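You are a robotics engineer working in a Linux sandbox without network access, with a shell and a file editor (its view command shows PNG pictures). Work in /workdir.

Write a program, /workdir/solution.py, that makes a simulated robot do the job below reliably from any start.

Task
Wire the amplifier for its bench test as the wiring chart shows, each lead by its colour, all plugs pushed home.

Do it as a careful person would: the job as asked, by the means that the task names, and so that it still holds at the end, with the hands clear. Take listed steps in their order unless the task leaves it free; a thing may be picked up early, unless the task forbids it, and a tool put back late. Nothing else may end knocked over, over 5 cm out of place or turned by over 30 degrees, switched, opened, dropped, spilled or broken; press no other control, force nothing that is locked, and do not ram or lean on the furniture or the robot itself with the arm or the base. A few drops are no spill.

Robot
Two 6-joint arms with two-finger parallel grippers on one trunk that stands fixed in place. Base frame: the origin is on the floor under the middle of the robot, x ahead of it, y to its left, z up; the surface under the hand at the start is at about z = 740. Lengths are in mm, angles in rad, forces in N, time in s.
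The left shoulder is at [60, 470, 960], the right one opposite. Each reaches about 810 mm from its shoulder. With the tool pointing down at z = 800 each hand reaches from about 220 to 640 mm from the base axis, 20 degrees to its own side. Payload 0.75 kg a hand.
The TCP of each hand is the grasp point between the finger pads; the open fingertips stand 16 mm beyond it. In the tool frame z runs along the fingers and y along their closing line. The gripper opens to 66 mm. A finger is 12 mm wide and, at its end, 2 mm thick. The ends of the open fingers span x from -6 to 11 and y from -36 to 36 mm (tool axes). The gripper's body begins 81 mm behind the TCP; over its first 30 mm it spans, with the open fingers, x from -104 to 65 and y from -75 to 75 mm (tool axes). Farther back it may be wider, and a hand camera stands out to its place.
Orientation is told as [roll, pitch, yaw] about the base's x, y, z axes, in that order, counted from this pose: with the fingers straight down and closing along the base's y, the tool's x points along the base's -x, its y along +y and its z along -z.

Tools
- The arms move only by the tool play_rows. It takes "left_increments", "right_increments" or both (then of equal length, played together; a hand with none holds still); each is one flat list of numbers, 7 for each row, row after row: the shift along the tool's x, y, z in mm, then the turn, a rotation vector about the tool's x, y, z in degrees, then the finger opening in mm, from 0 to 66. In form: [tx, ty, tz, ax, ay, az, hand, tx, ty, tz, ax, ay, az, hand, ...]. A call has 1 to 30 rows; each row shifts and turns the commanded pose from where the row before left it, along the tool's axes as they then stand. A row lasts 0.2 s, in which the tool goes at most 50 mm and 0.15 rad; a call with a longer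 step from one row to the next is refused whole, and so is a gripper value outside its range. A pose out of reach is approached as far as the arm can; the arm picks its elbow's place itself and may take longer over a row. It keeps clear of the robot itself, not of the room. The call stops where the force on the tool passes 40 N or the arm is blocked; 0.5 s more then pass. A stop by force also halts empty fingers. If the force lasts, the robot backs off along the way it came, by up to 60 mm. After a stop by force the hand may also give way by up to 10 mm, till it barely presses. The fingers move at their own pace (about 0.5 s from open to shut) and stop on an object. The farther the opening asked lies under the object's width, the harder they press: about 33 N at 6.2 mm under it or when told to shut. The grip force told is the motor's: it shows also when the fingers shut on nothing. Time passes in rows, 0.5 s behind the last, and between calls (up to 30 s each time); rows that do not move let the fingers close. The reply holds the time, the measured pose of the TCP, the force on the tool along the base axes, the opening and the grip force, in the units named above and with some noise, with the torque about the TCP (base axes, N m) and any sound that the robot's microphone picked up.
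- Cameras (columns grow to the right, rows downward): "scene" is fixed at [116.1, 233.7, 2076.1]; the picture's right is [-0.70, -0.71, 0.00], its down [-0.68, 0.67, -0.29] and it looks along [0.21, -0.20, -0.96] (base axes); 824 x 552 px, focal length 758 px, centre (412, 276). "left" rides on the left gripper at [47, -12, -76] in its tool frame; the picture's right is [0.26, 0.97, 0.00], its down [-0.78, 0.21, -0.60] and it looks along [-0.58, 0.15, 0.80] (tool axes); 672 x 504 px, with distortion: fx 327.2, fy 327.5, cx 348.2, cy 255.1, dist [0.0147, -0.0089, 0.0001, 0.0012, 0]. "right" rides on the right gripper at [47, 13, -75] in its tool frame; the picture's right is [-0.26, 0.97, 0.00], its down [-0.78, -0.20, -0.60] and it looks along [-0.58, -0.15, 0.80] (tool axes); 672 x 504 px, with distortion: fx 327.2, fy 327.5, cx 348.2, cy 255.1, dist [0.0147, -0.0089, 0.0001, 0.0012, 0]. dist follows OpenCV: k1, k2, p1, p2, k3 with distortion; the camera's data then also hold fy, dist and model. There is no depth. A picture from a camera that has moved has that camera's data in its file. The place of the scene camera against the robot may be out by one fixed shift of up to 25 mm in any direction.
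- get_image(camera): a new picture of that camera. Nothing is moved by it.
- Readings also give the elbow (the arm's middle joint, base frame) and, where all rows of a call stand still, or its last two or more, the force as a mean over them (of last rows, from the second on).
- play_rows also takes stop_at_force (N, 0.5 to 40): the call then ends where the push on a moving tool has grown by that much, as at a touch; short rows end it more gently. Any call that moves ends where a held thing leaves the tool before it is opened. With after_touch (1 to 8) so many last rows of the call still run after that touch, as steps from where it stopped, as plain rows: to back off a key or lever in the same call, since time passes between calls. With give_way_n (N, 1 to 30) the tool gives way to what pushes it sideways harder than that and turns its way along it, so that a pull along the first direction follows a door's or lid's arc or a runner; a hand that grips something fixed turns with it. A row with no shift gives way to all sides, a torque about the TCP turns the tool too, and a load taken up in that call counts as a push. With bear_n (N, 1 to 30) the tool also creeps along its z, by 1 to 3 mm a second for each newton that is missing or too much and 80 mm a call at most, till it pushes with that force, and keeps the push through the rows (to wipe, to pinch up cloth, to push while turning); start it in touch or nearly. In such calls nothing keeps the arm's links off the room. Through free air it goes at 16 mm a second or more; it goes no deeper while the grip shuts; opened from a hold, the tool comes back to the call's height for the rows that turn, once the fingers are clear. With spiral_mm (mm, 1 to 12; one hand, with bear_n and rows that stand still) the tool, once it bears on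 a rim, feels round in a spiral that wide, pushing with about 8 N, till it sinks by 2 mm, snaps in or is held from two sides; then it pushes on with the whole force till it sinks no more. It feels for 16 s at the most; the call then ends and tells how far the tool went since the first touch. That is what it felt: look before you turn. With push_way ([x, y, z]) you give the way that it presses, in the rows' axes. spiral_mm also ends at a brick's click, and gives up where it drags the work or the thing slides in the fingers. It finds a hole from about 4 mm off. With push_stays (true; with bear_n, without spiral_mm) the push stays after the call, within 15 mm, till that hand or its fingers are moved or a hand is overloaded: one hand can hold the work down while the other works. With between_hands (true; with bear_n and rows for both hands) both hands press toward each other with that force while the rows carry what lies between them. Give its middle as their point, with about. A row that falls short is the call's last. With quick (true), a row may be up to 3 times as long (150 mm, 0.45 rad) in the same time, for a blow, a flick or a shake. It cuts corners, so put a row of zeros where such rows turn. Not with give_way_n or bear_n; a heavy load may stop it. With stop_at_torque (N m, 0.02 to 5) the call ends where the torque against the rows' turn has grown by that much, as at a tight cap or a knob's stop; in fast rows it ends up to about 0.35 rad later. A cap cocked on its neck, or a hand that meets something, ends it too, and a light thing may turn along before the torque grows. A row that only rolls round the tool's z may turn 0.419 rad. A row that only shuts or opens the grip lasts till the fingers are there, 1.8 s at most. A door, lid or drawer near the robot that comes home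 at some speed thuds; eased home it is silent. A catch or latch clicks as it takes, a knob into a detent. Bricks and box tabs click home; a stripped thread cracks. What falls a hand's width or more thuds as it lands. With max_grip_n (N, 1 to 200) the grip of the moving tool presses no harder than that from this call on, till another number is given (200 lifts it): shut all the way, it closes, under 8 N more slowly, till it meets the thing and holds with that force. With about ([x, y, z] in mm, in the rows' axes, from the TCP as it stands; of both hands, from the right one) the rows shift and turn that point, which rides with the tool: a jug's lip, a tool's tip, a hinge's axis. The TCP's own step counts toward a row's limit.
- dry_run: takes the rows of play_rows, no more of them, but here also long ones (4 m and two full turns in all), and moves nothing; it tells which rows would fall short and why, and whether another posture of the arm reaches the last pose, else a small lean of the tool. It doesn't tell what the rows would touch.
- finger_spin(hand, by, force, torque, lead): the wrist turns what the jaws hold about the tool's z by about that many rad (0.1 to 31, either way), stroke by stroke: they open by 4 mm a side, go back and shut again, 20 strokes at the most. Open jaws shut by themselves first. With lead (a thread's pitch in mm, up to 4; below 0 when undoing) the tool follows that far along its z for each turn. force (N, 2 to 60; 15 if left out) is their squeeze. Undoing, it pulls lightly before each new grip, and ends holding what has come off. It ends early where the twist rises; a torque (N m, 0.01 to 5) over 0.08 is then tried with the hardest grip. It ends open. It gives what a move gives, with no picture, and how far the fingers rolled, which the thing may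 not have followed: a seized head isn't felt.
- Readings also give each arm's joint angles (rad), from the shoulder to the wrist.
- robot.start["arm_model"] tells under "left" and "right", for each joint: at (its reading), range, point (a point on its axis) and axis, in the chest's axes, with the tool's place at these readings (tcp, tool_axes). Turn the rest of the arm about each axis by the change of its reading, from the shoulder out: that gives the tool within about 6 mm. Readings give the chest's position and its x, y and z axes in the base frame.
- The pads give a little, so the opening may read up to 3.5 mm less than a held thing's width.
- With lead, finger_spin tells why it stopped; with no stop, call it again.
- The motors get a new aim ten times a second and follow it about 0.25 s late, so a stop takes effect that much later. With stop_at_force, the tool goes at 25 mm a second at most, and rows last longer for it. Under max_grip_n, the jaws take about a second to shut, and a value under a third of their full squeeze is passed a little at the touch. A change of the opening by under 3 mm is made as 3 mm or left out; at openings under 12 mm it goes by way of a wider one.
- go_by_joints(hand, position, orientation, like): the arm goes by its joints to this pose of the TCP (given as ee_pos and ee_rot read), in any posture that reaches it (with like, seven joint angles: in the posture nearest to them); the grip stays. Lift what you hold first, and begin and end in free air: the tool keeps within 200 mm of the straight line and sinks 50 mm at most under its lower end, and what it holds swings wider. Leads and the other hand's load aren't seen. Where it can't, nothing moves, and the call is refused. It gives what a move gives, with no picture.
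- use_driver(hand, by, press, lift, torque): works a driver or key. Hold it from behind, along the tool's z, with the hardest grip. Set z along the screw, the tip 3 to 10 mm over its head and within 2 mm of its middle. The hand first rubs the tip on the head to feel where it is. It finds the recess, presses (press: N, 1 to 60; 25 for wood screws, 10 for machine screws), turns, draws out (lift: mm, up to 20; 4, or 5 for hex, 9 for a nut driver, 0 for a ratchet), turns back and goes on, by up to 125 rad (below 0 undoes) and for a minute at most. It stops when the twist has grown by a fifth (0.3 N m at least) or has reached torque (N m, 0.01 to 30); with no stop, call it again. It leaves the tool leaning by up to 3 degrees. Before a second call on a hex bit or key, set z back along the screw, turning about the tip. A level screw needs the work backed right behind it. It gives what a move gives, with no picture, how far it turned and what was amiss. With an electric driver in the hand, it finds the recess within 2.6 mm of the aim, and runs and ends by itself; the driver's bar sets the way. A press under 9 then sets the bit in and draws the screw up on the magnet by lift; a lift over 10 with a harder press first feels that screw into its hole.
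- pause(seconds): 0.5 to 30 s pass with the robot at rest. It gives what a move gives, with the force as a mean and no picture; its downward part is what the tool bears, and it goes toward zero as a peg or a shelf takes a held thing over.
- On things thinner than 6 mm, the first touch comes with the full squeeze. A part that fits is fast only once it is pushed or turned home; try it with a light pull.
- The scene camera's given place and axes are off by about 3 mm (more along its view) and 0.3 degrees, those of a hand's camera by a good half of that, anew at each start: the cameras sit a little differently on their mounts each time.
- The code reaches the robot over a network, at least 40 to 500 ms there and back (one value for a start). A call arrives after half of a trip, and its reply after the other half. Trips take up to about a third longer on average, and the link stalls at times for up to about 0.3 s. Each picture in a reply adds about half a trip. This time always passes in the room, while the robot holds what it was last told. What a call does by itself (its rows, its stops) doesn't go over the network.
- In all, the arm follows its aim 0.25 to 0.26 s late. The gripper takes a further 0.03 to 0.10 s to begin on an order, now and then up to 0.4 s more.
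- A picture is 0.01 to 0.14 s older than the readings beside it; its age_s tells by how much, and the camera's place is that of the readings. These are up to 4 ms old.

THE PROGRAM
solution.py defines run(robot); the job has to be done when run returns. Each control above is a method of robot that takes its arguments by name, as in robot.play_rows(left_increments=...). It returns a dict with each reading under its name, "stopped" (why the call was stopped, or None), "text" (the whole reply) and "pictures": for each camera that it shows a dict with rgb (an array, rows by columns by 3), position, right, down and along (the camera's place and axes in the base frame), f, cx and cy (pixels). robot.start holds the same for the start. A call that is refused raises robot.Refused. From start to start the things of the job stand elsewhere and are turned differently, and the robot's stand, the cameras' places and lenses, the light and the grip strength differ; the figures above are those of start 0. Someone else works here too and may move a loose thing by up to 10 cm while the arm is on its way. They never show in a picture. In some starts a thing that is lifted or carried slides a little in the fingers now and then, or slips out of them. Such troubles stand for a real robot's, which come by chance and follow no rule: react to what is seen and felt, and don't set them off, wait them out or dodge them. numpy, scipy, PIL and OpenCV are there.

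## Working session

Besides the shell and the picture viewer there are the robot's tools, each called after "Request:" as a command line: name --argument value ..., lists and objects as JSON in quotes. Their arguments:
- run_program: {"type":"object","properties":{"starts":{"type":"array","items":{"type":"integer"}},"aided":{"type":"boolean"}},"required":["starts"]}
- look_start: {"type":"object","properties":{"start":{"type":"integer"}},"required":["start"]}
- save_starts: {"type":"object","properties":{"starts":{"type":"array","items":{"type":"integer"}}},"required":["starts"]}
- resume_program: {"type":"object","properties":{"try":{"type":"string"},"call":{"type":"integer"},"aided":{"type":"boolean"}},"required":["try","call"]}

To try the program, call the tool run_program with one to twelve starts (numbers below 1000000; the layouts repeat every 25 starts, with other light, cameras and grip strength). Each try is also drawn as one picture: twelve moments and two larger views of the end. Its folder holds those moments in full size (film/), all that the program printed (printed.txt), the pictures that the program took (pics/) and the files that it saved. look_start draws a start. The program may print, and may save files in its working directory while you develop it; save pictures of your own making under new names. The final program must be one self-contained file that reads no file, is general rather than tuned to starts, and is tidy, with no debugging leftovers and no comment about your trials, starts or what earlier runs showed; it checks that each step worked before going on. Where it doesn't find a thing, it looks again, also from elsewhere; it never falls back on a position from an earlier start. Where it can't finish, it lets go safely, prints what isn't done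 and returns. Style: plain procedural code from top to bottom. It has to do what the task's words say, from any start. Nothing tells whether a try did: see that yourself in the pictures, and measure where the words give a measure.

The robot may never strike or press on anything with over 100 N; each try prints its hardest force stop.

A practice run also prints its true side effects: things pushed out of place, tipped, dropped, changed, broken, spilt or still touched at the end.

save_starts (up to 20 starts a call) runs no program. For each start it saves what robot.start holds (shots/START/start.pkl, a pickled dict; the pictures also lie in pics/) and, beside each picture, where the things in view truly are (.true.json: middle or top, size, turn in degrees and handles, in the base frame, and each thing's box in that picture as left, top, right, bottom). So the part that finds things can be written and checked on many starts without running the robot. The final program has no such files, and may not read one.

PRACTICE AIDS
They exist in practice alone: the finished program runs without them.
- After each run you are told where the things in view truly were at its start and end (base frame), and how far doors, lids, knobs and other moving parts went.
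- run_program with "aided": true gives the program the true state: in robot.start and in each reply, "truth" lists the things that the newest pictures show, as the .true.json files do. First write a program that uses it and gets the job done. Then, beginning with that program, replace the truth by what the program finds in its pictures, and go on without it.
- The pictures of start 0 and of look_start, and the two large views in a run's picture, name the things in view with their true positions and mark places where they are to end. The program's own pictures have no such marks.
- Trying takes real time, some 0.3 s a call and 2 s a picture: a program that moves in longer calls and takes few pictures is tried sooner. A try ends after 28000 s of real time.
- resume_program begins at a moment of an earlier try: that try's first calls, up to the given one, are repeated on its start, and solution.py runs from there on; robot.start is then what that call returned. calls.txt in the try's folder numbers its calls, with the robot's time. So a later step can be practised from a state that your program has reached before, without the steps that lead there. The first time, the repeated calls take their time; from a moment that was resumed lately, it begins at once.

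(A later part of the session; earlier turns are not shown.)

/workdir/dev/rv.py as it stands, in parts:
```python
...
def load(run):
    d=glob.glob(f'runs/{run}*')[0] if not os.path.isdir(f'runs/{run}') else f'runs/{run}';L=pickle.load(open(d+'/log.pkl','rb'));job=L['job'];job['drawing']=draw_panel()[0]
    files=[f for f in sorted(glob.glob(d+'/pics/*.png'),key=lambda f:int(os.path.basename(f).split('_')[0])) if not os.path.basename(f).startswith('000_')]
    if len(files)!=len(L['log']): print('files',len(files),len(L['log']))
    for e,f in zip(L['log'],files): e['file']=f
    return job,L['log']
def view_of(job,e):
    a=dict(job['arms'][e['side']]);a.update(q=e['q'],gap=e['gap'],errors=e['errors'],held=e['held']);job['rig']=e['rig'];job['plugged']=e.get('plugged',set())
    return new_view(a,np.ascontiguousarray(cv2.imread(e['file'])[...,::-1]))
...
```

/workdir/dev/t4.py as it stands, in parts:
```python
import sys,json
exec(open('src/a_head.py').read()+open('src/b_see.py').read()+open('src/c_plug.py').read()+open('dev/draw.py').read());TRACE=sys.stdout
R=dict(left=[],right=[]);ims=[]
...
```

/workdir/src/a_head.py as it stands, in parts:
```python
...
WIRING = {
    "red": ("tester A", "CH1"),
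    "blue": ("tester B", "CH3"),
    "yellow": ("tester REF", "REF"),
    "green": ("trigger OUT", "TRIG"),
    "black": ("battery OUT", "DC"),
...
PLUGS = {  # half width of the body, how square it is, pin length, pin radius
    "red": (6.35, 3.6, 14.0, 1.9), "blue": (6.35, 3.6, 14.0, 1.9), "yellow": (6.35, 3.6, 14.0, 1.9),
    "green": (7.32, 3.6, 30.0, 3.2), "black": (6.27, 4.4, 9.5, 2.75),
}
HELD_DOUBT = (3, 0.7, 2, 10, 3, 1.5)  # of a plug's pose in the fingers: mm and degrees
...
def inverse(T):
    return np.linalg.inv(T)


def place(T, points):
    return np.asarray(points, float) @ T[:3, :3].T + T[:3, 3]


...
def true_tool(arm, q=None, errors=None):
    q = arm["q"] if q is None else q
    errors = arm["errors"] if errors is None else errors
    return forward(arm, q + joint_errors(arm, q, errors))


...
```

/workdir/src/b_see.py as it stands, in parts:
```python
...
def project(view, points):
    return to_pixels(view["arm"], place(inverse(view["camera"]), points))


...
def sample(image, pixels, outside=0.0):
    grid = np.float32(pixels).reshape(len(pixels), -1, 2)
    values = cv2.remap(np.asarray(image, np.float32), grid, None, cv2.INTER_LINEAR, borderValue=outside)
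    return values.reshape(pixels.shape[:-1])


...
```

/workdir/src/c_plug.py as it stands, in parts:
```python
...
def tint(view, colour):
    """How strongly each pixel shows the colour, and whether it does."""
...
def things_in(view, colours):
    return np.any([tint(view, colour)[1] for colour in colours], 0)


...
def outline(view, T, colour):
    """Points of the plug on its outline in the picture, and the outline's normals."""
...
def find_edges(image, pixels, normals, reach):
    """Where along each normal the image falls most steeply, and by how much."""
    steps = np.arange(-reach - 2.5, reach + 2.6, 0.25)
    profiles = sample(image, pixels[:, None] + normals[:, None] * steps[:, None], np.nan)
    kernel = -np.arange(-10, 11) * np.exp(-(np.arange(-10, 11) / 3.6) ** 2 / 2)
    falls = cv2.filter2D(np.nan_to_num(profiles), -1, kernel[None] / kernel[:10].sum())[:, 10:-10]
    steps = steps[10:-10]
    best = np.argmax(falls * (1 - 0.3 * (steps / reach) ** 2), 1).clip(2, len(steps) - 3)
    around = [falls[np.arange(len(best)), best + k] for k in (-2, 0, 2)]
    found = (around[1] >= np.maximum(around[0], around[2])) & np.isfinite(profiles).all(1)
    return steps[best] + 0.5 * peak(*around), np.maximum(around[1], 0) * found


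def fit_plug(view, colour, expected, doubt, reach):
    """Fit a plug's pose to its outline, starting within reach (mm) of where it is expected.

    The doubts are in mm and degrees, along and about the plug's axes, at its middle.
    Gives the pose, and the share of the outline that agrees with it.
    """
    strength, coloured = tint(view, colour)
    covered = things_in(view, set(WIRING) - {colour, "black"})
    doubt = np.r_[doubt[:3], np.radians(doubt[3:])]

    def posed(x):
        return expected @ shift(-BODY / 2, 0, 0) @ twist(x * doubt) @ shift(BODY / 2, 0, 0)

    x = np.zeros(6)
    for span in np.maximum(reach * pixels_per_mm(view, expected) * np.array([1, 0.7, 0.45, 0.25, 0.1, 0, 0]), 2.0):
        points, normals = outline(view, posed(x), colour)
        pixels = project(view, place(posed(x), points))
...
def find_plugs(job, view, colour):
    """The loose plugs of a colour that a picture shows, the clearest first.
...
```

```bash
cd /workdir; cat src/b_see.py; cat build.sh; cat dev/t18.py dev/t14.py dev/rv.py dev/tr.sh
```

```text
# ---------------------------------------------------------------- pictures

def listen(job, reply):
    job["sounds"] += re.findall("snap|pop", str(reply.get("heard")))


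def look(job, arm):
    """A new picture from the arm's camera, with what is needed to place it."""
    reply = job["robot"].get_image(camera=arm["side"])
    listen(job, reply)
    rgb = reply["pictures"][arm["side"]]["rgb"]
    LOG.append(dict(side=arm["side"], rgb=rgb, q=arm["q"].copy(), gap=arm["gap"], errors=arm["errors"].copy(), rig=job["rig"].copy(), held=arm["held"] and {k: v for k, v in arm["held"].items() if k != "blind"}, tag=job.get("tag"), plugged=set(job["plugged"]))); say("   PIC", len(LOG) - 1, job.get("tag"))  # DEV
    return new_view(arm, np.ascontiguousarray(rgb, np.uint8))


def new_view(arm, rgb):
    grey = cv2.cvtColor(rgb, cv2.COLOR_RGB2GRAY).astype(np.float32)
    view = {"arm": arm, "q": arm["q"].copy(), "gap": arm["gap"], "rgb": rgb, "grey": grey}
    view["camera"] = camera_pose(arm, view["q"], arm["errors"])
    fingers = silhouette(view, [place(true_tool(arm), part) for part in finger_parts(arm["gap"], 2.0)])
    view["light"] = np.percentile(grey[~fingers], 70)
    table = np.median(rgb[abs(grey / view["light"] - 1) < 0.15][::16], 0)
    view["balanced"] = rgb * (view["light"] / table).astype(np.float32)
    dull = np.ptp(rgb, axis=2) < 14 + 0.3 * grey
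    view["blind"] = grow(fingers & dull & (grey < 0.65 * view["light"]), 2)
    return view


def camera_pose(arm, q, errors):
    return true_tool(arm, q, errors) @ arm["mount"] @ twist(errors[10:])


def to_pixels(arm, points):
    """Pixels of points that are given in the camera's frame."""
    fx, fy, cx, cy = arm["lens"]
    k1, k2, p1, p2, _ = arm["distortion"]
    depth = np.maximum(points[..., 2], 1.0)
    x, y = points[..., 0] / depth, points[..., 1] / depth
    xd, yd = np.clip(x, -1.5, 1.5), np.clip(y, -1.5, 1.5)
    r = xd * xd + yd * yd
    radial = 1 + k1 * r + k2 * r * r
    return np.stack([fx * (x * radial + 2 * p1 * xd * yd + p2 * (r + 2 * xd * xd)) + cx,
                     fy * (y * radial + 2 * p2 * xd * yd + p1 * (r + 2 * yd * yd)) + cy], -1)


def project(view, points):
    return to_pixels(view["arm"], place(inverse(view["camera"]), points))


def cast(view, pixels, axis, level, frame=np.eye(4)):
    """Where the rays of these pixels meet the plane on which the frame's coordinate has that level."""
    fx, fy, cx, cy = view["arm"]["lens"]
    matrix = np.array([[fx, 0, cx], [0, fy, cy], [0, 0, 1.0]])
    flat = cv2.undistortPoints(np.array(pixels, float).reshape(-1, 1, 2), matrix, view["arm"]["distortion"])
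    camera = inverse(frame) @ view["camera"]
    rays = np.c_[flat[:, 0], np.ones(len(flat))] @ camera[:3, :3].T
    return camera[:3, 3] + rays * ((level - camera[axis, 3]) / rays[:, axis])[:, None]


def sample(image, pixels, outside=0.0):
    grid = np.float32(pixels).reshape(len(pixels), -1, 2)
    values = cv2.remap(np.asarray(image, np.float32), grid, None, cv2.INTER_LINEAR, borderValue=outside)
    return values.reshape(pixels.shape[:-1])


def grow(mask, radius):
    disc = cv2.getStructuringElement(cv2.MORPH_ELLIPSE, (2 * radius + 1, 2 * radius + 1))
    return cv2.dilate(mask.astype(np.uint8), disc) > 0


def silhouette(view, parts):
    """The pixels that convex parts cover."""
    mask = np.zeros(view["grey"].shape, np.uint8)
    for part in parts:
        corners = np.clip(project(view, part), -20000, 20000) * 8
        cv2.fillConvexPoly(mask, cv2.convexHull(corners.astype(np.int32)), 1, cv2.LINE_8, 3)
    return mask > 0


def finger_parts(gap, margin=0.0):
    """Both fingers as convex pieces in the tool's frame, each made of two rings of four corners."""
    rings = np.array([[(x, gap / 2 + y, z + margin) for x in (x0 - margin, x1 + margin)
                       for y in (y0 - margin, y1 + margin)] for z, x0, x1, y0, y1 in FINGER])
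    return [np.vstack(pair) * [1, side, 1] for side in (-1, 1) for pair in zip(rings, rings[1:])]


def fingertip_pixels(arm, errors, side, inward=0.0):
    """Where the rear corner of a wide open fingertip shows, or a point of the finger that far within."""
    corner = np.array([FINGER[0][2], side * OPEN / 2, FINGER[0][0]]) + inward * np.array([-0.2, 0.3 * side, -1])
    return to_pixels(arm, place(inverse(arm["mount"] @ twist(errors[10:])), corner))


def note_fingertips(view):
    """Keep the pixels of the open fingertips that stand out in a picture: they tell how the camera sits."""
    arm = view["arm"]
    for side, tips in arm["fingertips"].items():
        expected, within = (fingertip_pixels(arm, arm["errors"], side, inward) for inward in (0, 10))
        grid = expected + np.mgrid[-24:24:0.25, -24:24:0.25].T
        grey = sample(view["grey"], grid)
        dark, bright = np.percentile(grey, (5, 70))
        _, labels = cv2.connectedComponents(np.uint8(grey < (dark + bright) / 2))
        finger = grid[labels == np.argmax(np.bincount(labels[labels > 0], minlength=1))]
        tip = finger[np.argmax(finger @ (expected - within))]
        if bright > 2 * dark and abs(tip - expected).max() < 18:
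            tips.append(tip)
    say("   tips", [np.array(t[-1]) for t in arm["fingertips"].values() if t], [fingertip_pixels(arm, arm["errors"], side) for side in (-1, 1)])  # DEV


# ---------------------------------------------------------------- the rig

def rig_frame(rig):
    return shift(*rig[:3]) @ turn(2, rig[3])


def draw_text(text):
    """White on black, 100 pixels to the size of the type."""
    cells = []
    for letter in text:
        width = next(w for letters, w in LETTER_WIDTHS.items() if letter in letters)
        cell = np.zeros((69, width), np.uint8)
        if letter != " ":
            canvas = np.zeros((160, 160), np.uint8)
            cv2.putText(canvas, letter, (20, 130), cv2.FONT_HERSHEY_SIMPLEX, 3.4, 255, 11, cv2.LINE_AA)
            x, y, w, h = cv2.boundingRect(canvas)
            left = 2 if letter in "ATY" else 4 if letter in "CGOS23" else 6
            right = 20 if letter == "1" else 6 if letter in "HIMNU" else 3
            cell[:, left:width - right] = cv2.resize(canvas[y:y + h, x:x + w], (width - left - right, 69),
                                                     interpolation=cv2.INTER_AREA)
        cells.append(cell)
    return cv2.GaussianBlur(np.hstack(cells).astype(np.float32) / 255, (0, 0), 1.5)


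def draw_panel():
    """A grey drawing of the boxes' fronts, and its landmarks: name, y, z, half width, half height."""
    y, z = np.meshgrid(PANEL_CORNER[0] - np.arange(780 * PANEL_SCALE) / PANEL_SCALE,
                       PANEL_CORNER[1] - np.arange(120 * PANEL_SCALE) / PANEL_SCALE)
    drawing = np.full(y.shape, 128.0)
    for middle, half, top, grey in BOXES:
        drawing[(abs(y - middle) < half) & (z < top)] = grey
    ink = np.where(drawing > 150, 30, 200)
    marks = []
    for text, ty, tz, size in LETTERING:
        letters = draw_text(text)
        rows, columns = letters.shape
        cover = sample(letters, np.stack([(ty - y) * 100 / size + (columns - 1) / 2,
                                          (tz - z) * 98 / size + (rows - 1) / 2], -1))
        drawing += cover * (ink - drawing)
        width = columns * size / 100
        pieces = int(np.ceil(width / 35))
        marks += [(text, round(ty + width * ((k + 0.5) / pieces - 0.5)), round(tz),
                   round(width / pieces / 2) + 2, round(size * 0.35) + 2) for k in range(pieces)]
    for name, (sy, hole) in SOCKETS.items():
        distance = np.hypot(y - sy, z)
        for radius, grey in ((hole / 2 + 0.7, 110), (hole / 2, 28)):
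            drawing += np.clip((radius - distance) * PANEL_SCALE + 0.5, 0, 1) * (grey - drawing)
        marks.append((name + " socket", sy, 0, 6, 6))
    return drawing.astype(np.float32), marks


def match_patch(job, view, frame, patch, reach, share=0.75, stride=1):
    """Seek a patch of the drawing (y, z, half width, half height) on the plane of the frame.

    At least that share of it must be in sight. Gives the likeness and the place found, in the frame.
    """
    y, z, half_y, half_z = patch
    distance = np.linalg.norm(place(frame, [0, y, z]) - view["camera"][:3, 3])
    column, row = (PANEL_CORNER[0] - y) * PANEL_SCALE, (PANEL_CORNER[1] - z) * PANEL_SCALE
    w, h = half_y * PANEL_SCALE, half_z * PANEL_SCALE
    model = job["drawing"][row - h:row + h + 1, column - w:column + w + 1]
    blur = PANEL_SCALE * min(0.65 * distance / view["arm"]["lens"][0], 1.5)
    model = cv2.GaussianBlur(model, (0, 0), blur, borderType=cv2.BORDER_REPLICATE)[::stride, ::stride]
    model = model - model.mean()
    step = stride / PANEL_SCALE
    ys, zs = np.meshgrid(y + half_y + reach - step * np.arange(model.shape[1] + round(2 * reach / step)),
                         z + half_z + reach - step * np.arange(model.shape[0] + round(2 * reach / step)))
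    pixels = project(view, place(frame, np.stack([0 * ys, ys, zs], -1)))
    seen = (sample(view["blind"], pixels, 1.0) < 0.01).astype(np.float32)
    if seen.sum() < share * model.size / 2:
        return 0.0, None
    image = (sample(view["grey"], pixels) - 128) * seen
    ones = np.ones_like(model)
    count, sum_i, sum_ii, sum_m, sum_mm, sum_im = (
        cv2.matchTemplate(a, b, cv2.TM_CCORR) for a, b in
        ((seen, ones), (image, ones), (image ** 2, ones), (seen, model), (seen, model ** 2), (image, model)))
    count = np.maximum(count, 1)
    spread_i, spread_m = sum_ii - sum_i ** 2 / count, sum_mm - sum_m ** 2 / count
    likeness = (sum_im - sum_i * sum_m / count) / np.sqrt(np.maximum(spread_i * spread_m, 1))
    usable = (spread_m > share * (model ** 2).sum()) & (spread_i > 0.03 * spread_m)
    r, c = np.unravel_index(np.argmax(likeness * usable), likeness.shape)
    around = likeness[max(r - 1, 0):r + 2, max(c - 1, 0):c + 2]
    if not usable[r, c] or around.shape != (3, 3):
        return 0.0, None
    return likeness[r, c], np.array([0, y + reach - step * (c + peak(*around[1])),
                                     z + reach - step * (r + peak(*around[:, 1]))])


def peak(before, at, after):
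    """The offset of the top of the parabola through three values."""
    return np.clip((before - after) / (2 * np.minimum(before - 2 * at + after, -1e-9)), -0.5, 0.5)


def find_title(job, view):
    """Seek the widest titles far from where they are expected; gives the two ends of the best."""
    best = (0.0, None, None)
    for text, y, z, size in TITLES[:2]:
        half = round(draw_text(text).shape[1] * size / 200)
        patch = (y, round(z), half, round(size * 0.35) + 2)
        for depth in range(-60, 61, 15):
            for roll in np.radians([-7.5, -4.5, -1.5, 1.5, 4.5, 7.5]):
                frame = rig_frame(job["rig"]) @ shift(depth, y, z) @ turn(0, roll) @ shift(0, -y, -z)
                likeness, found = match_patch(job, view, frame, patch, 130, stride=3)
                if likeness > best[0]:
                    ends = np.array([[0, -half, 0], [0, half, 0]])
                    best = likeness, ends + [0, *patch[:2]], project(view, place(frame, found + ends))
    say("   title", best[0], best[1] is not None and best[1].mean(0))  # DEV
    return best[1:] if best[0] > 0.55 else None


def find_marks(job, view, reach):
    """The landmarks in a picture: their places on the rig and their pixels."""
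    frame, points, pixels = rig_frame(job["rig"]), [], []
    camera = place(inverse(frame), view["camera"][:3, 3])
    for name, *patch in job["marks"]:
        point = np.array([0, *patch[:2]])
        distance = np.linalg.norm(point - camera)
        if name.endswith("socket") and (reach > 6 or distance > 260 or name[:-7] in job["plugged"]):
            continue
        if distance < 480 and -camera[0] > 0.4 * distance:
            likeness, found = match_patch(job, view, frame, patch, reach)
            if likeness > 0.7:
                points.append(point)
                pixels.append(project(view, place(frame, found)))
    return np.reshape(points, (-1, 3)), np.reshape(pixels, (-1, 2))


def misses(arm, rig, errors, sightings):
    """How many pixels the landmarks lie from where these figures put them."""
    postures, points, pixels = zip(*sightings)
    to_camera = inverse(camera_pose(arm, np.array(postures), errors)) @ rig_frame(rig)
    to_camera = np.repeat(to_camera, [len(p) for p in points], axis=0)
    local = np.einsum("nij,nj->ni", to_camera[:, :3, :3], np.vstack(points)) + to_camera[:, :3, 3]
    return to_pixels(arm, local) - np.vstack(pixels)


def calibrate(job, tolerance):
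    """Fit the rig's place and both arms' errors to all the landmarks seen so far."""
    arms = list(job["arms"].values())
    doubt = np.r_[RIG_DOUBT, ARM_DOUBT, ARM_DOUBT]
    guess = np.r_[RIG_GUESS, 0 * ARM_DOUBT, 0 * ARM_DOUBT]
    tips = [(k, side, np.median(seen, 0)) for k, arm in enumerate(arms)
            for side, seen in arm["fingertips"].items() if len(seen) >= 3]

    def residuals(x):
        rig, *errors = np.split(guess + x * doubt, [4, 4 + len(ARM_DOUBT)])
        off = np.vstack([misses(arm, rig, e, job["sightings"][arm["side"]])
                         for arm, e in zip(arms, errors) if job["sightings"][arm["side"]]]
                        + [2 * (fingertip_pixels(arms[k], errors[k], side) - tip) for k, side, tip in tips])
        size = (off ** 2).sum(1, keepdims=True) / tolerance ** 2 + 1e-9
        return np.r_[(off * np.sqrt(np.log1p(size) / size)).ravel(), x]

    now = np.r_[job["rig"], arms[0]["errors"], arms[1]["errors"]]
    fit = least_squares(residuals, (now - guess) / doubt, method="lm", ftol=1e-4, max_nfev=800)
    job["rig"], arms[0]["errors"], arms[1]["errors"] = np.split(guess + fit.x * doubt, [4, 4 + len(ARM_DOUBT)])


def register(job, view, reaches, from_title=False):
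    """Add a picture's landmarks to the calibration, if enough of them agree."""
    arm = view["arm"]
    sightings = job["sightings"][arm["side"]]
    before = job["rig"], [a["errors"] for a in job["arms"].values()], list(sightings)
    for reach in ([None] if from_title else []) + list(reaches):
        marks = find_title(job, view) if reach is None else find_marks(job, view, reach)
        if marks is None or len(marks[0]) < 2:
            break
        sightings[:] = before[2] + [(view["q"], *marks)]
        calibrate(job, 100.0 if reach is None else reach / 2)
        view["camera"] = camera_pose(arm, view["q"], arm["errors"])
    else:
        off = np.linalg.norm(misses(arm, job["rig"], arm["errors"], sightings[-1:]), axis=1)
        say("   marks", len(off), "good", (off < 2.5).sum(), "median %.2f" % np.median(off), "rig", job["rig"] * [1, 1, 1, 57.3], np.degrees(arm["errors"][:10]), arm["errors"][10:13])  # DEV
        if (off < 2.5).sum() >= max(6 if from_title else 2, 0.6 * len(off)):
            return True
    say("   not registered")  # DEV
    job["rig"], errors, sightings[:] = before
    for other, kept in zip(job["arms"].values(), errors):
        other["errors"] = kept
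    view["camera"] = camera_pose(arm, view["q"], arm["errors"])
    return False


#!/bin/bash
# ./build.sh [final]
cd /workdir
python3 - "$1" <<'PY'
import sys,glob
s='\n\n'.join(open(f).read().rstrip('\n')+'\n' for f in sorted(glob.glob('src/*.py')))
if sys.argv[1]=='final': s=''.join(l for l in s.splitlines(True) if not l.rstrip().endswith('# DEV'))
compile(s,'solution.py','exec');open('solution.py','w').write(s);print(s.count('\n'),'lines')
PY
exec(open('dev/rv.py').read().split("if __name__")[0])
# regression: the detector now against what was logged
ims=[];n=0;same=0
for d in sorted(sum((glob.glob(f'runs/{p}*') for p in sys.argv[2:]),[])):
    run=os.path.basename(d);job,G=load(run)
    cols={}
    cur=None
    for l in open(d+'/trace.txt'):
        if l.startswith('   PIC'): cur=int(l.split()[1])
        if l.startswith('   found'): cols.setdefault(cur,[]).append(l.split()[1])
    for i,e in enumerate(G):
        t=e['tag'] or ''
        C=cols.get(i,[]) if t=='scan' else [t[6:]] if t.startswith('hover') else []
        C=[c for c in C if sys.argv[1] in('all',c)]
        if not C or i>110: continue
        v=view_of(job,e)
        for c in C:
            old=[T for k,T in e.get('fits',[]) if k==c] if t=='scan' else [e['fit'][1]] if 'fit' in e else []
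            job['dbg']=[];P=find_plugs(job,v,c);info={id(T):(s,a) for _,T,s,a in job['dbg']}
            for T in old:
                n+=1
                if min((apart(T,p) for p in P),default=99)<4: same+=1
                else: print(run,i,t,c,'LOST',middle(T));ims.append(label(zoom(v,T,c,150,2,False),f'{run[9:]}:{i} lost'))
            for p in P:
                if min((apart(T,p) for T in old),default=99)>=4 and (t=='scan' or not old or info[id(p)][1]<.75):
                    print(run,i,t,c,'NEW',middle(p),'%.2f %.2f'%info[id(p)]);ims.append(label(zoom(v,p,c,150,2,False),f'{run[9:]}:{i} new %.2f'%info[id(p)][1]))
print(n,same)
for k in range(0,len(ims),24): sheet(ims[k:k+24],6,1,f'v/{sys.argv[1]}{k//24}.png')
exec(open('dev/rv.py').read().split("if __name__")[0])
# run:idx:colour ... ; shows candidates and the colour mask
ims=[]
for spec in sys.argv[1:]:
    run,i,col=spec.split(':');job,G=load(run);e=G[int(i)];v=view_of(job,e);job['dbg']=[];P=find_plugs(job,v,col)
    print(spec,e['tag'],'light',v['light'],[(np.round(middle(T)),round(np.degrees(heading(T))),round(float(s),2),round(float(a),2)) for c,T,s,a in job['dbg']],len(P))
    im=v['rgb'].copy()
    cv2.drawContours(im,cv2.findContours(tint(v,col)[1].astype(np.uint8),cv2.RETR_LIST,cv2.CHAIN_APPROX_NONE)[0],-1,(255,128,0),1)
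    cv2.drawContours(im,cv2.findContours(v['blind'].astype(np.uint8),cv2.RETR_LIST,cv2.CHAIN_APPROX_NONE)[0],-1,(0,255,0),1)
    for c,T,s,a in job['dbg']: overlay(v,T,c,im,(0,255,255))
    for T in P: overlay(v,T,col,im)
    ims.append(label(im[::-1,::-1],spec))
sheet(ims,min(len(ims),3),1 if len(ims)<3 else .9)
exec(open('dev/ld.py').read())
import copy
def load(run):
    d=glob.glob(f'runs/{run}*')[0] if not os.path.isdir(f'runs/{run}') else f'runs/{run}';L=pickle.load(open(d+'/log.pkl','rb'));job=L['job'];job['drawing']=draw_panel()[0]
    files=[f for f in sorted(glob.glob(d+'/pics/*.png'),key=lambda f:int(os.path.basename(f).split('_')[0])) if not os.path.basename(f).startswith('000_')]
    if len(files)!=len(L['log']): print('files',len(files),len(L['log']))
    for e,f in zip(L['log'],files): e['file']=f
    return job,L['log']
def view_of(job,e):
    a=dict(job['arms'][e['side']]);a.update(q=e['q'],gap=e['gap'],errors=e['errors'],held=e['held']);job['rig']=e['rig'];job['plugged']=e.get('plugged',set())
    return new_view(a,np.ascontiguousarray(cv2.imread(e['file'])[...,::-1]))
if __name__=='__main__' and len(sys.argv)>2 and sys.argv[0].endswith('rv.py'):
    job,G=load(sys.argv[1]);sel=sys.argv[2];ims=[];w=int(sys.argv[3]) if len(sys.argv)>3 else 200
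    idx=[int(i) for i in sel.split(',')] if sel[0].isdigit() else [i for i,e in enumerate(G) if (e['tag'] or '').startswith(tuple(sel.split(',')))]
    for i in idx[:24]:
        e=G[i];v=view_of(job,e);fit=e.get('fit') or (e['held'] and (e['held']['colour'],true_tool(v['arm'])@e['held']['pose']))
        if fit and w: im=zoom(v,fit[1],fit[0],w,400/w,False)
        else:
            im=v['rgb'].copy()
            for c,T in ([fit] if fit else [])+e.get('fits',[]): overlay(v,T,c,im)
            im=im[::-1,::-1]
            if w: im=cv2.resize(im,(400,400))
        ims.append(label(im,f"{i} {e['side'][0]} {e['tag']}"))
    sheet(ims,min(len(ims),4 if w else 3),1 if w or len(ims)<3 else .9)
#!/bin/bash
grep -v "^     c\|^        pin\|^        miss\|   way\|tips\|marks\|not registered" /workdir/runs/$1/trace.txt | cut -c1-190 | sed 's/array//g'
```

```bash
cd /workdir; python3 - <<'E'
import re
s=open('src/c_plug.py').read()
s=s.replace('''    covered = things_in(view, set(WIRING) - {colour, "black"})
''','''    covered = things_in(view, set(WIRING) - {colour, "black"}) & ~coloured
''')
open('src/c_plug.py','w').write(s)
E
./build.sh; cat dev/ld.py; python3 dev/t14.py 014_start15:78:red 014_start8:27:red 014_start4:14:yellow
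```

```text
1542 lines
import sys,json,glob
exec(''.join(open(f).read()+'\n\n' for f in sorted(glob.glob('src/*.py')))+open('dev/draw.py').read());TRACE=sys.stdout
def mkjob(n):
    st=pickle.load(open(f'shots/{n}/start.pkl','rb'));d,m=draw_panel()
    return dict(arms={s:new_arm(st,s) for s in('left','right')},rig=RIG_GUESS.copy(),drawing=d,marks=m,plugged={},sightings=dict(left=[],right=[]),room=np.full(MAP_SIZE,50.),sounds=[])
def truth(n):
    th={}
    for c in ['scene','left','right']:
        for t in json.load(open(f'shots/{n}/pics/000_{c}.true.json'))['things']: th[(t['name'],tuple(t['centre']))]=t
    return list(th.values())
014_start15:78:red scan light 172.0 [(array([ 539., -124.,  746.]), -80, 0.6, 0.0), (array([ 538., -124.,  746.]), -70, 0.51, 0.0)] 0
014_start8:27:red scan light 173.0 [(array([538., -20., 745.]), -80, 0.6, 0.0), (array([538., -20., 745.]), -80, 0.59, 0.0)] 0
014_start4:14:yellow scan light 158.0 [(array([328.,  20., 746.]), -118, 0.84, 0.57), (array([294.,  29., 744.]), -118, 0.86, 0.56), (array([294.,  29., 744.]), -118, 0.86, 0.56), (array([328.,  20., 746.]), -118, 0.84, 0.57), (array([328.,  22., 746.]), -118, 0.84, 0.51)] 0
```

View /workdir/v/a.png

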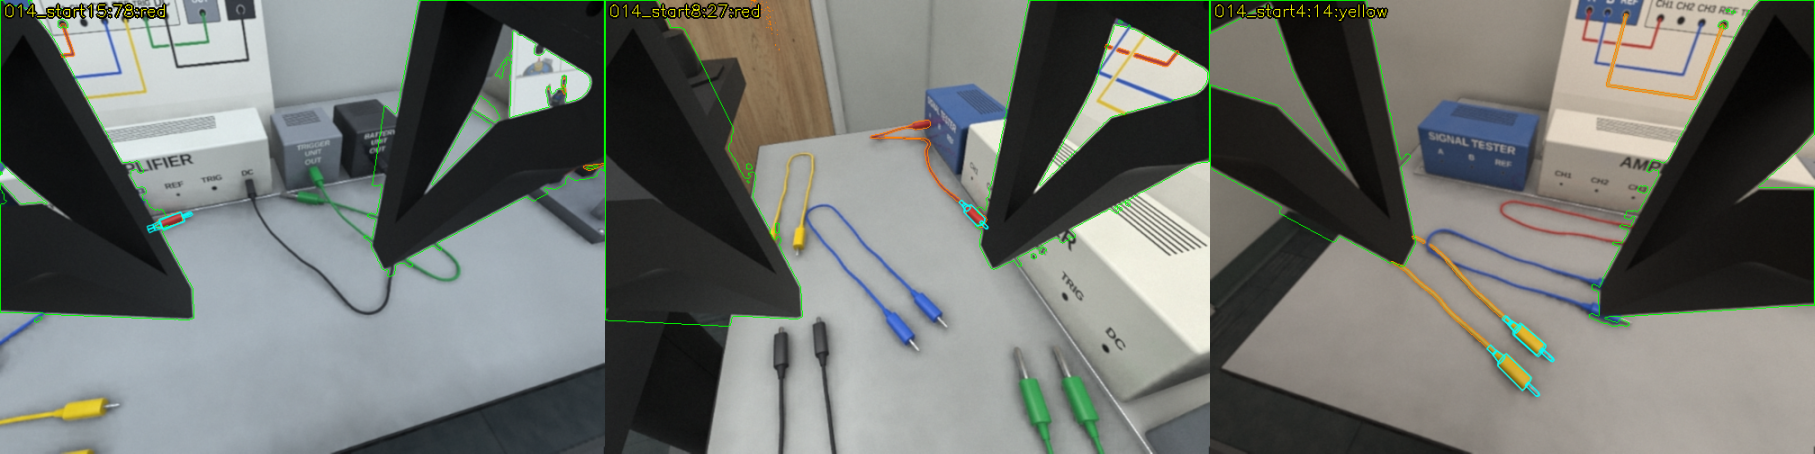

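```bash
cd /workdir; diff bak/c_plug014.py src/c_plug.py; cat dev/draw.py
```

```text
96a97
>     covered = things_in(view, set(WIRING) - {colour, "black"}) & ~coloured
108c109
<         clear = sample(view["blind"], edges + normals, 1.0) < 0.5
---
>         clear = sample(view["blind"], edges + normals, 1.0) + sample(covered, pixels - 2 * normals) < 0.5
119c120
<     return posed(x), ((abs(off) < 1) & (weights > 0.2)).sum() / max(clear.sum(), 0.6 * len(clear))
---
>     return posed(x), ((abs(off) < 1) & (weights > 0.08)).sum() / max(clear.sum(), 0.6 * len(clear))
156c157,159
<     for yaw in np.radians(np.arange(0, 360, 15)):
---
>     parts = plug_parts(colour)[:3]
>     parts.append(parts[2] * [-1.2, 1, 1] - [BODY + 6, 0, 0])  # where the cord would be, end for end
>     for yaw in np.radians(np.arange(0, 360, 10)):
159c162
<         for part in plug_shape(T, colour)[:3]:
---
>         for part in (place(T, part) for part in parts):
163,165c166,169
<         body, whole = shadows[0], np.any(shadows, 0)
<         tail, rim = whole & ~body, grow(body | shadows[1], 3) & ~grow(shadows[2], 3) & ~whole
<         pattern = 0.75 * body / body.sum() + 0.25 * tail / max(tail.sum(), 1) - rim / rim.sum()
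---
>         body, boot, cord, ahead = shadows
>         rim = grow(body | boot, 3) & ~grow(cord, 3) & ~body & ~boot
>         weighted = (0.75, body), (0.25, (boot | cord) & ~body), (-1, rim), (-0.15, ahead & ~body)
>         pattern = sum(weight * mask / max(mask.sum(), 1) for weight, mask in weighted)
172a177,182
> def cord_share(view, colour, T):
>     """How surely a picture shows the cord behind a plug: from 0 to 1, and a half where it is hidden."""
>     pixels = project(view, place(T, np.mgrid[-BODY - 22:-BODY - 11, -2:3, 0:1].T[0]))
>     return np.where(sample(view["blind"], pixels, 1.0) > 0.5, 0.5, sample(tint(view, colour)[1], pixels)).max(0).mean()
> 
> 
174c184
<     """Fit a plug on the table; if it fits poorly, try it rolled and end for end too."""
---
>     """Fit a plug on the table, with its cord at the right end; if it fits poorly, try it rolled too."""
177,182c187,193
<     for roll in (-0.5, 0.5) if agreement < 0.9 else ():
<         other, likeness = fit_plug(view, colour, T @ turn(0, roll), (3, 3, 2.5, 15, 4, 5), 2.0)
<         T, agreement = (other, likeness) if likeness > agreement + 0.08 else (T, agreement)
<     for slide in (3, 8) if agreement < 0.8 else ():
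<         other, likeness = fit_plug(view, colour, guess @ shift(-BODY - slide, 0, 0) @ turn(2, np.pi), doubt, 3.0)
<         T, agreement = (other, likeness) if likeness > agreement + 0.12 else (T, agreement)
---
>     for roll in (0, -0.5, 0.5):
>         if agreement < 0.9:
>             other, likeness = fit_plug(view, colour, T @ turn(0, roll), (3, 3, 2.5, 15, 4, 5), 2.5)
>             T, agreement = (other, likeness) if likeness > agreement + 0.16 * abs(roll) else (T, agreement)
>     turned = T @ shift(-BODY, 0, 0) @ turn(2, np.pi)
>     if cord_share(view, colour, turned) > cord_share(view, colour, T) + 0.35:
>         return fit_plug(view, colour, turned, doubt, 3.0)
def overlay(v,T,colour,im=None,col=(255,0,255)):
    im=v['rgb'].copy() if im is None else im
    for part in plug_shape(T,colour): cv2.polylines(im,[cv2.convexHull((project(v,part)*16).astype(np.int32))],True,col,1,cv2.LINE_AA,4)
    return im
def zoom(v,T,colour,w=200,sc=2.4,blind=True):
    U=[project(v,x) for x in plug_shape(T,colour)];c=(np.vstack(U).min(0)+np.vstack(U).max(0))/2;o=c-w/2;M=np.array([[sc,0,-o[0]*sc],[0,sc,-o[1]*sc]]);S=(int(w*sc),int(w*sc))
    im=cv2.warpAffine(v['rgb'],M,S,flags=cv2.INTER_CUBIC)
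    if blind: cv2.drawContours(im,cv2.findContours(cv2.warpAffine(v['blind'].astype(np.uint8),M,S),cv2.RETR_LIST,cv2.CHAIN_APPROX_NONE)[0],-1,(0,255,255),1)
    for u in U: cv2.polylines(im,[cv2.convexHull(((u-o)*sc*16).astype(np.int32))],True,(255,0,255),1,cv2.LINE_AA,4)
    return np.ascontiguousarray(im[::-1,::-1])
def sheet(ims,cols,sc=1,out='v/a.png'):
    ims=[cv2.resize(i,None,fx=sc,fy=sc,interpolation=cv2.INTER_AREA) for i in ims];ims+=[ims[0]*0]*(-len(ims)%cols)
    cv2.imwrite(out,np.vstack([np.hstack(ims[i:i+cols]) for i in range(0,len(ims),cols)])[...,::-1])
def label(im,t):
    im=np.ascontiguousarray(im);cv2.putText(im,t,(4,18),0,.6,(0,0,0),3);cv2.putText(im,t,(4,18),0,.6,(255,255,0),1);return im
```

```bash
cd /workdir; cat > dev/t19.py <<'E'
exec(open('dev/rv.py').read().split("if __name__")[0])
for spec in sys.argv[1:]:
    run,i,col=spec.split(':');job,G=load(run);e=G[int(i)];v=view_of(job,e);job['dbg']=[];P=find_plugs(job,v,col)
    T=job['dbg'][0][1]
    strength,coloured=tint(v,col)
    points,normals=outline(v,T,col);pixels=project(v,place(T,points))
    offsets,falls=find_edges(strength,pixels,normals,2.0)
    edges=pixels+normals*offsets[:,None]
    covered = things_in(v, set(WIRING) - {col, "black"}) & ~coloured
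    print(spec,len(points),'blind',(sample(v['blind'],edges+normals,1.)>.5).sum(),'covered',(sample(covered,pixels-2*normals)>.5).sum(),'coloured',(sample(coloured,edges-2*normals)>.3).sum(),'falls',(falls>0).sum())
    print(np.round(offsets,1));print(np.round(falls))
    print(sample(coloured,edges-2*normals))
E
python3 dev/t19.py 014_start15:78:red 014_start4:14:yellow; sed -n 85,122p src/c_plug.py
```

```text
014_start15:78:red 48 blind 22 covered 0 coloured 47 falls 29
[ 0.2 -0.2 -0.1 -0.   0.   0.1  0.2  0.2  0.2  0.3  0.3  0.3  0.4  0.6  0.8  0.8  0.6  0.3 -1.2 -1.2 -1.2 -1.5 -1.  -1.2 -1.2 -1.2 -1.  -1.  -1.  -1.  -0.8 -0.8 -0.7 -0.7 -0.6 -0.5 -0.3 -0.3 -0.3  1.  -0.4 -0.3 -0.1
  0.5  0.8  0.5  0.2 -0.3]
[64. 74. 75. 76. 75. 74. 75. 74. 74. 74. 74. 74. 73. 71.  0.  0. 48. 19.  0.  0.  0.  0.  0.  0.  0.  0.  0.  0.  0. 57.  0.  0. 56. 55. 56. 56. 56. 55. 54.  0. 12. 40. 60.  0.  0.  0. 52. 29.]
[1.  1.  1.  1.  1.  1.  1.  1.  1.  1.  1.  1.  1.  1.  1.  1.  1.  1.  1.  1.  1.  1.  0.  1.  1.  1.  1.  1.  1.  1.  1.  1.  1.  1.  1.  1.  1.  1.  1.  1.  0.4 1.  1.  1.  1.  1.  1.  1. ]
014_start4:14:yellow 66 blind 0 covered 0 coloured 66 falls 37
[ 0.4  0.6 -0.3 -0.1 -0.  -0.1 -0.  -0.   0.   0.1  0.   0.1  0.   0.  -0.   0.   0.   0.  -0.   0.   0.1  0.   0.  -0.  -0.3 -1.2 -1.5 -1.8 -1.8 -1.5 -1.5 -1.8 -0.4 -0.7 -0.8 -0.8 -0.8 -0.8 -1.  -0.8 -0.8 -0.8 -0.8
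 -0.8 -0.8 -0.8 -0.8 -0.8 -0.8 -1.  -0.8 -0.8 -0.8 -0.8 -0.8 -0.8  0.1 -0.2 -0.1 -0.2 -0.1  0.2 -0.1 -0.3 -0.3 -0.2]
[53. 59. 70. 76. 77. 76. 77. 78. 76. 75. 76. 76. 76. 75. 77. 75. 74. 74. 76. 76. 76. 74. 76. 71. 52.  0.  0.  0.  0.  0.  0.  0. 15. 32.  0.  0.  0.  0.  0.  0.  0.  0.  0.  0.  0.  0.  0.  0.  0.  0.  0.  0.  0.  0.
  0.  0. 51. 74. 76. 76. 74. 64. 64. 66. 69. 72.]
[1.  1.  1.  1.  1.  1.  1.  1.  1.  1.  1.  1.  1.  1.  1.  1.  1.  1.  1.  1.  1.  1.  1.  1.  1.  1.  1.  1.  1.  1.  1.  1.  0.7 1.  1.  1.  1.  1.  1.  1.  1.  1.  1.  1.  1.  1.  1.  1.  1.  1.  1.  1.  1.  1.
 1.  1.  1.  1.  1.  1.  1.  1.  1.  1.  1.  1. ]
    around = [falls[np.arange(len(best)), best + k] for k in (-2, 0, 2)]
    found = (around[1] >= np.maximum(around[0], around[2])) & np.isfinite(profiles).all(1)
    return steps[best] + 0.5 * peak(*around), np.maximum(around[1], 0) * found


def fit_plug(view, colour, expected, doubt, reach):
    """Fit a plug's pose to its outline, starting within reach (mm) of where it is expected.

    The doubts are in mm and degrees, along and about the plug's axes, at its middle.
    Gives the pose, and the share of the outline that agrees with it.
    """
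    strength, coloured = tint(view, colour)
    covered = things_in(view, set(WIRING) - {colour, "black"}) & ~coloured
    doubt = np.r_[doubt[:3], np.radians(doubt[3:])]

    def posed(x):
        return expected @ shift(-BODY / 2, 0, 0) @ twist(x * doubt) @ shift(BODY / 2, 0, 0)

    x = np.zeros(6)
    for span in np.maximum(reach * pixels_per_mm(view, expected) * np.array([1, 0.7, 0.45, 0.25, 0.1, 0, 0]), 2.0):
        points, normals = outline(view, posed(x), colour)
        pixels = project(view, place(posed(x), points))
        offsets, falls = find_edges(strength, pixels, normals, span)
        edges = pixels + normals * offsets[:, None]
        clear = sample(view["blind"], edges + normals, 1.0) + sample(covered, pixels - 2 * normals) < 0.5
        usable = clear & (sample(coloured, edges - 2 * normals) > 0.3) & (falls > 0)
        if usable.sum() < 15:
            return expected, 0.0
        weights = np.clip(falls / np.percentile(falls[usable], 60), 0, 1) ** 2 * usable
        for _ in range(3):
            off, *nudged = [((project(view, place(posed(x + d), points)) - edges) * normals).sum(1)
                            for d in np.vstack([np.zeros(6), np.eye(6) / 100])]
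            slopes = (np.array(nudged) - off).T * 100
            trust = weights / (1 + (off / (span / 3)) ** 2) / (span / 3) ** 2
            x -= np.linalg.solve(slopes.T * trust @ slopes + np.eye(6), slopes.T * trust @ off + x)
    return posed(x), ((abs(off) < 1) & (weights > 0.08)).sum() / max(clear.sum(), 0.6 * len(clear))
```

```bash
cd /workdir; python3 - <<'E'
s=open('src/c_plug.py').read()
s=s.replace('''    best = np.argmax(falls * (1 - 0.3 * (steps / reach) ** 2), 1).clip(2, len(steps) - 3)
''','''    crests = falls * (falls >= cv2.dilate(falls, np.ones((1, 3))))
    best = np.argmax(crests * (1 - 0.3 * (steps / reach) ** 2), 1).clip(2, len(steps) - 3)
''')
open('src/c_plug.py','w').write(s)
E
python3 dev/t14.py 014_start15:78:red 014_start8:27:red 014_start4:14:yellow
(python3 dev/t18.py yellow 014 013 > /tmp/y.txt 2>&1 &) ; timeout 570 python3 dev/t18.py red 014 013; cat /tmp/y.txt
```

```text
014_start15:78:red scan light 172.0 [(array([ 540., -122.,  746.]), -76, 0.6, 0.82)] 1
014_start8:27:red scan light 173.0 [(array([541., -24., 744.]), -78, 0.6, 0.81)] 1
014_start4:14:yellow scan light 158.0 [(array([330.,  22., 743.]), -118, 0.84, 0.97), (array([295.,  29., 743.]), -118, 0.86, 0.97)] 2
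014_start15 63 scan red LOST [ 502.8 -135.4  746.2]
014_start15 63 scan red NEW [ 505.6 -141.5  743.6] 0.84 0.97
014_start8 13 scan red NEW [542.6 -29.8 745.3] 0.59 0.87
212 211
014_start10 73 scan yellow NEW [368.9 -73.2 745.9] 0.85 0.94
014_start16 12 scan yellow NEW [284.9 -53.  744.8] 0.62 0.93
014_start4 14 scan yellow LOST [328.   19.9 745.9]
014_start4 14 scan yellow NEW [330.3  21.5 743. ] 0.84 0.97
014_start4 75 scan yellow NEW [294.3  27.5 743.3] 0.86 0.99
014_start4 81 scan yellow NEW [312.5  -3.5 742.5] 0.89 0.95
014_start4 82 scan yellow NEW [308.1  -3.7 743.5] 0.89 0.96
137 136
```

```bash
cd /workdir; cat > dev/t20.py <<'E'
exec(open('dev/rv.py').read().split("if __name__")[0])
# held and near fits now against the log
R=[]
for d in sorted(sum((glob.glob(f'runs/{p}*') for p in sys.argv[1:]),[])):
    run=os.path.basename(d);job,G=load(run)
    for i,e in enumerate(G):
        t=e['tag'] or ''
        if t.startswith('held') and 'fit' in e:
            v=view_of(job,e);c,T0=e['fit'];ex=true_tool(v['arm'])@e['held']['pose']
            T,a=fit_plug(v,c,ex,HELD_DOUBT,3.0)
            tip=place(inverse(T0),place(T,[PLUGS[c][2],0,0]))-[PLUGS[c][2],0,0]
            R.append(np.r_[tip,a*10])
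            if np.linalg.norm(tip)>.7 or a<.7: print(run,i,t,c,tip,'%.2f'%a)
R=np.array(R);print(len(R),R.mean(0),R.std(0))
E
(python3 dev/t18.py black 014 013 > /tmp/k.txt 2>&1 &) ; timeout 570 python3 dev/t20.py 014; timeout 400 python3 dev/t18.py green 014 013; cat /tmp/k.txt
```

```text
014_start11 20 held trigger OUT green [ 0. -0.  0.] 0.59
014_start11 37 held DC black [-0.  0.  0.] 0.55
014_start14 63 held DC black [-0.  0.  0.] 0.68
014_start16 61 held battery OUT black [-0.  0.  0.] 0.70
014_start4 68 held battery OUT black [-0. -0.  0.] 0.62
014_start6 44 held CH3 blue [ 0.1 -0.   0. ] 0.66
014_start6 49 held tester REF yellow [0.2 0.  0.1] 0.63
014_start6 82 held DC black [-0.  0.  0.] 0.53
014_start7 48 held trigger OUT green [-0.  -0.  -0.1] 0.68
014_start7 63 held battery OUT black [ 0.1 -0.  -0. ] 0.52
118 [ 0.   0.  -0.   8.2] [0. 0. 0. 1.]
013_start20 15 scan green LOST [ 413.  -116.2  745.7]
013_start20 15 scan green NEW [ 414.3 -118.4  742.1] 0.71 0.87
179 178
014_start10 14 scan black LOST [ 375.4 -221.3  747.2]
014_start10 14 scan black NEW [ 374.9 -219.2  747.2] 0.80 1.00
014_start11 28 hover black black NEW [ 401.7 -112.   747. ] 0.80 1.00
014_start11 28 hover black black NEW [ 439.5 -107.2  746.4] 0.58 0.99
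014_start4 58 hover black black NEW [ 369.7 -323.4  745.9] 0.71 1.00
014_start4 58 hover black black NEW [ 334.2 -309.4  745.8] 0.76 0.67
014_start5 22 hover black black NEW [ 371.7 -311.   747.5] 0.87 1.00
014_start6 67 scan black NEW [ 378.5 -313.5  747.6] 0.59 0.90
014_start6 69 hover black black NEW [ 344.2 -335.3  745.8] 0.61 0.70
014_start6 70 hover black black NEW [ 344.1 -335.   745.4] 0.62 0.72
014_start6 77 scan black LOST [ 333.2 -350.9  744. ]
014_start6 77 scan black NEW [ 331.9 -349.8  746.5] 0.75 1.00
014_start6 78 hover black black NEW [ 331.7 -352.4  744.6] 0.59 0.94
014_start9 37 hover black black NEW [ 317.7 -264.8  746.3] 0.70 0.73
151 149
```

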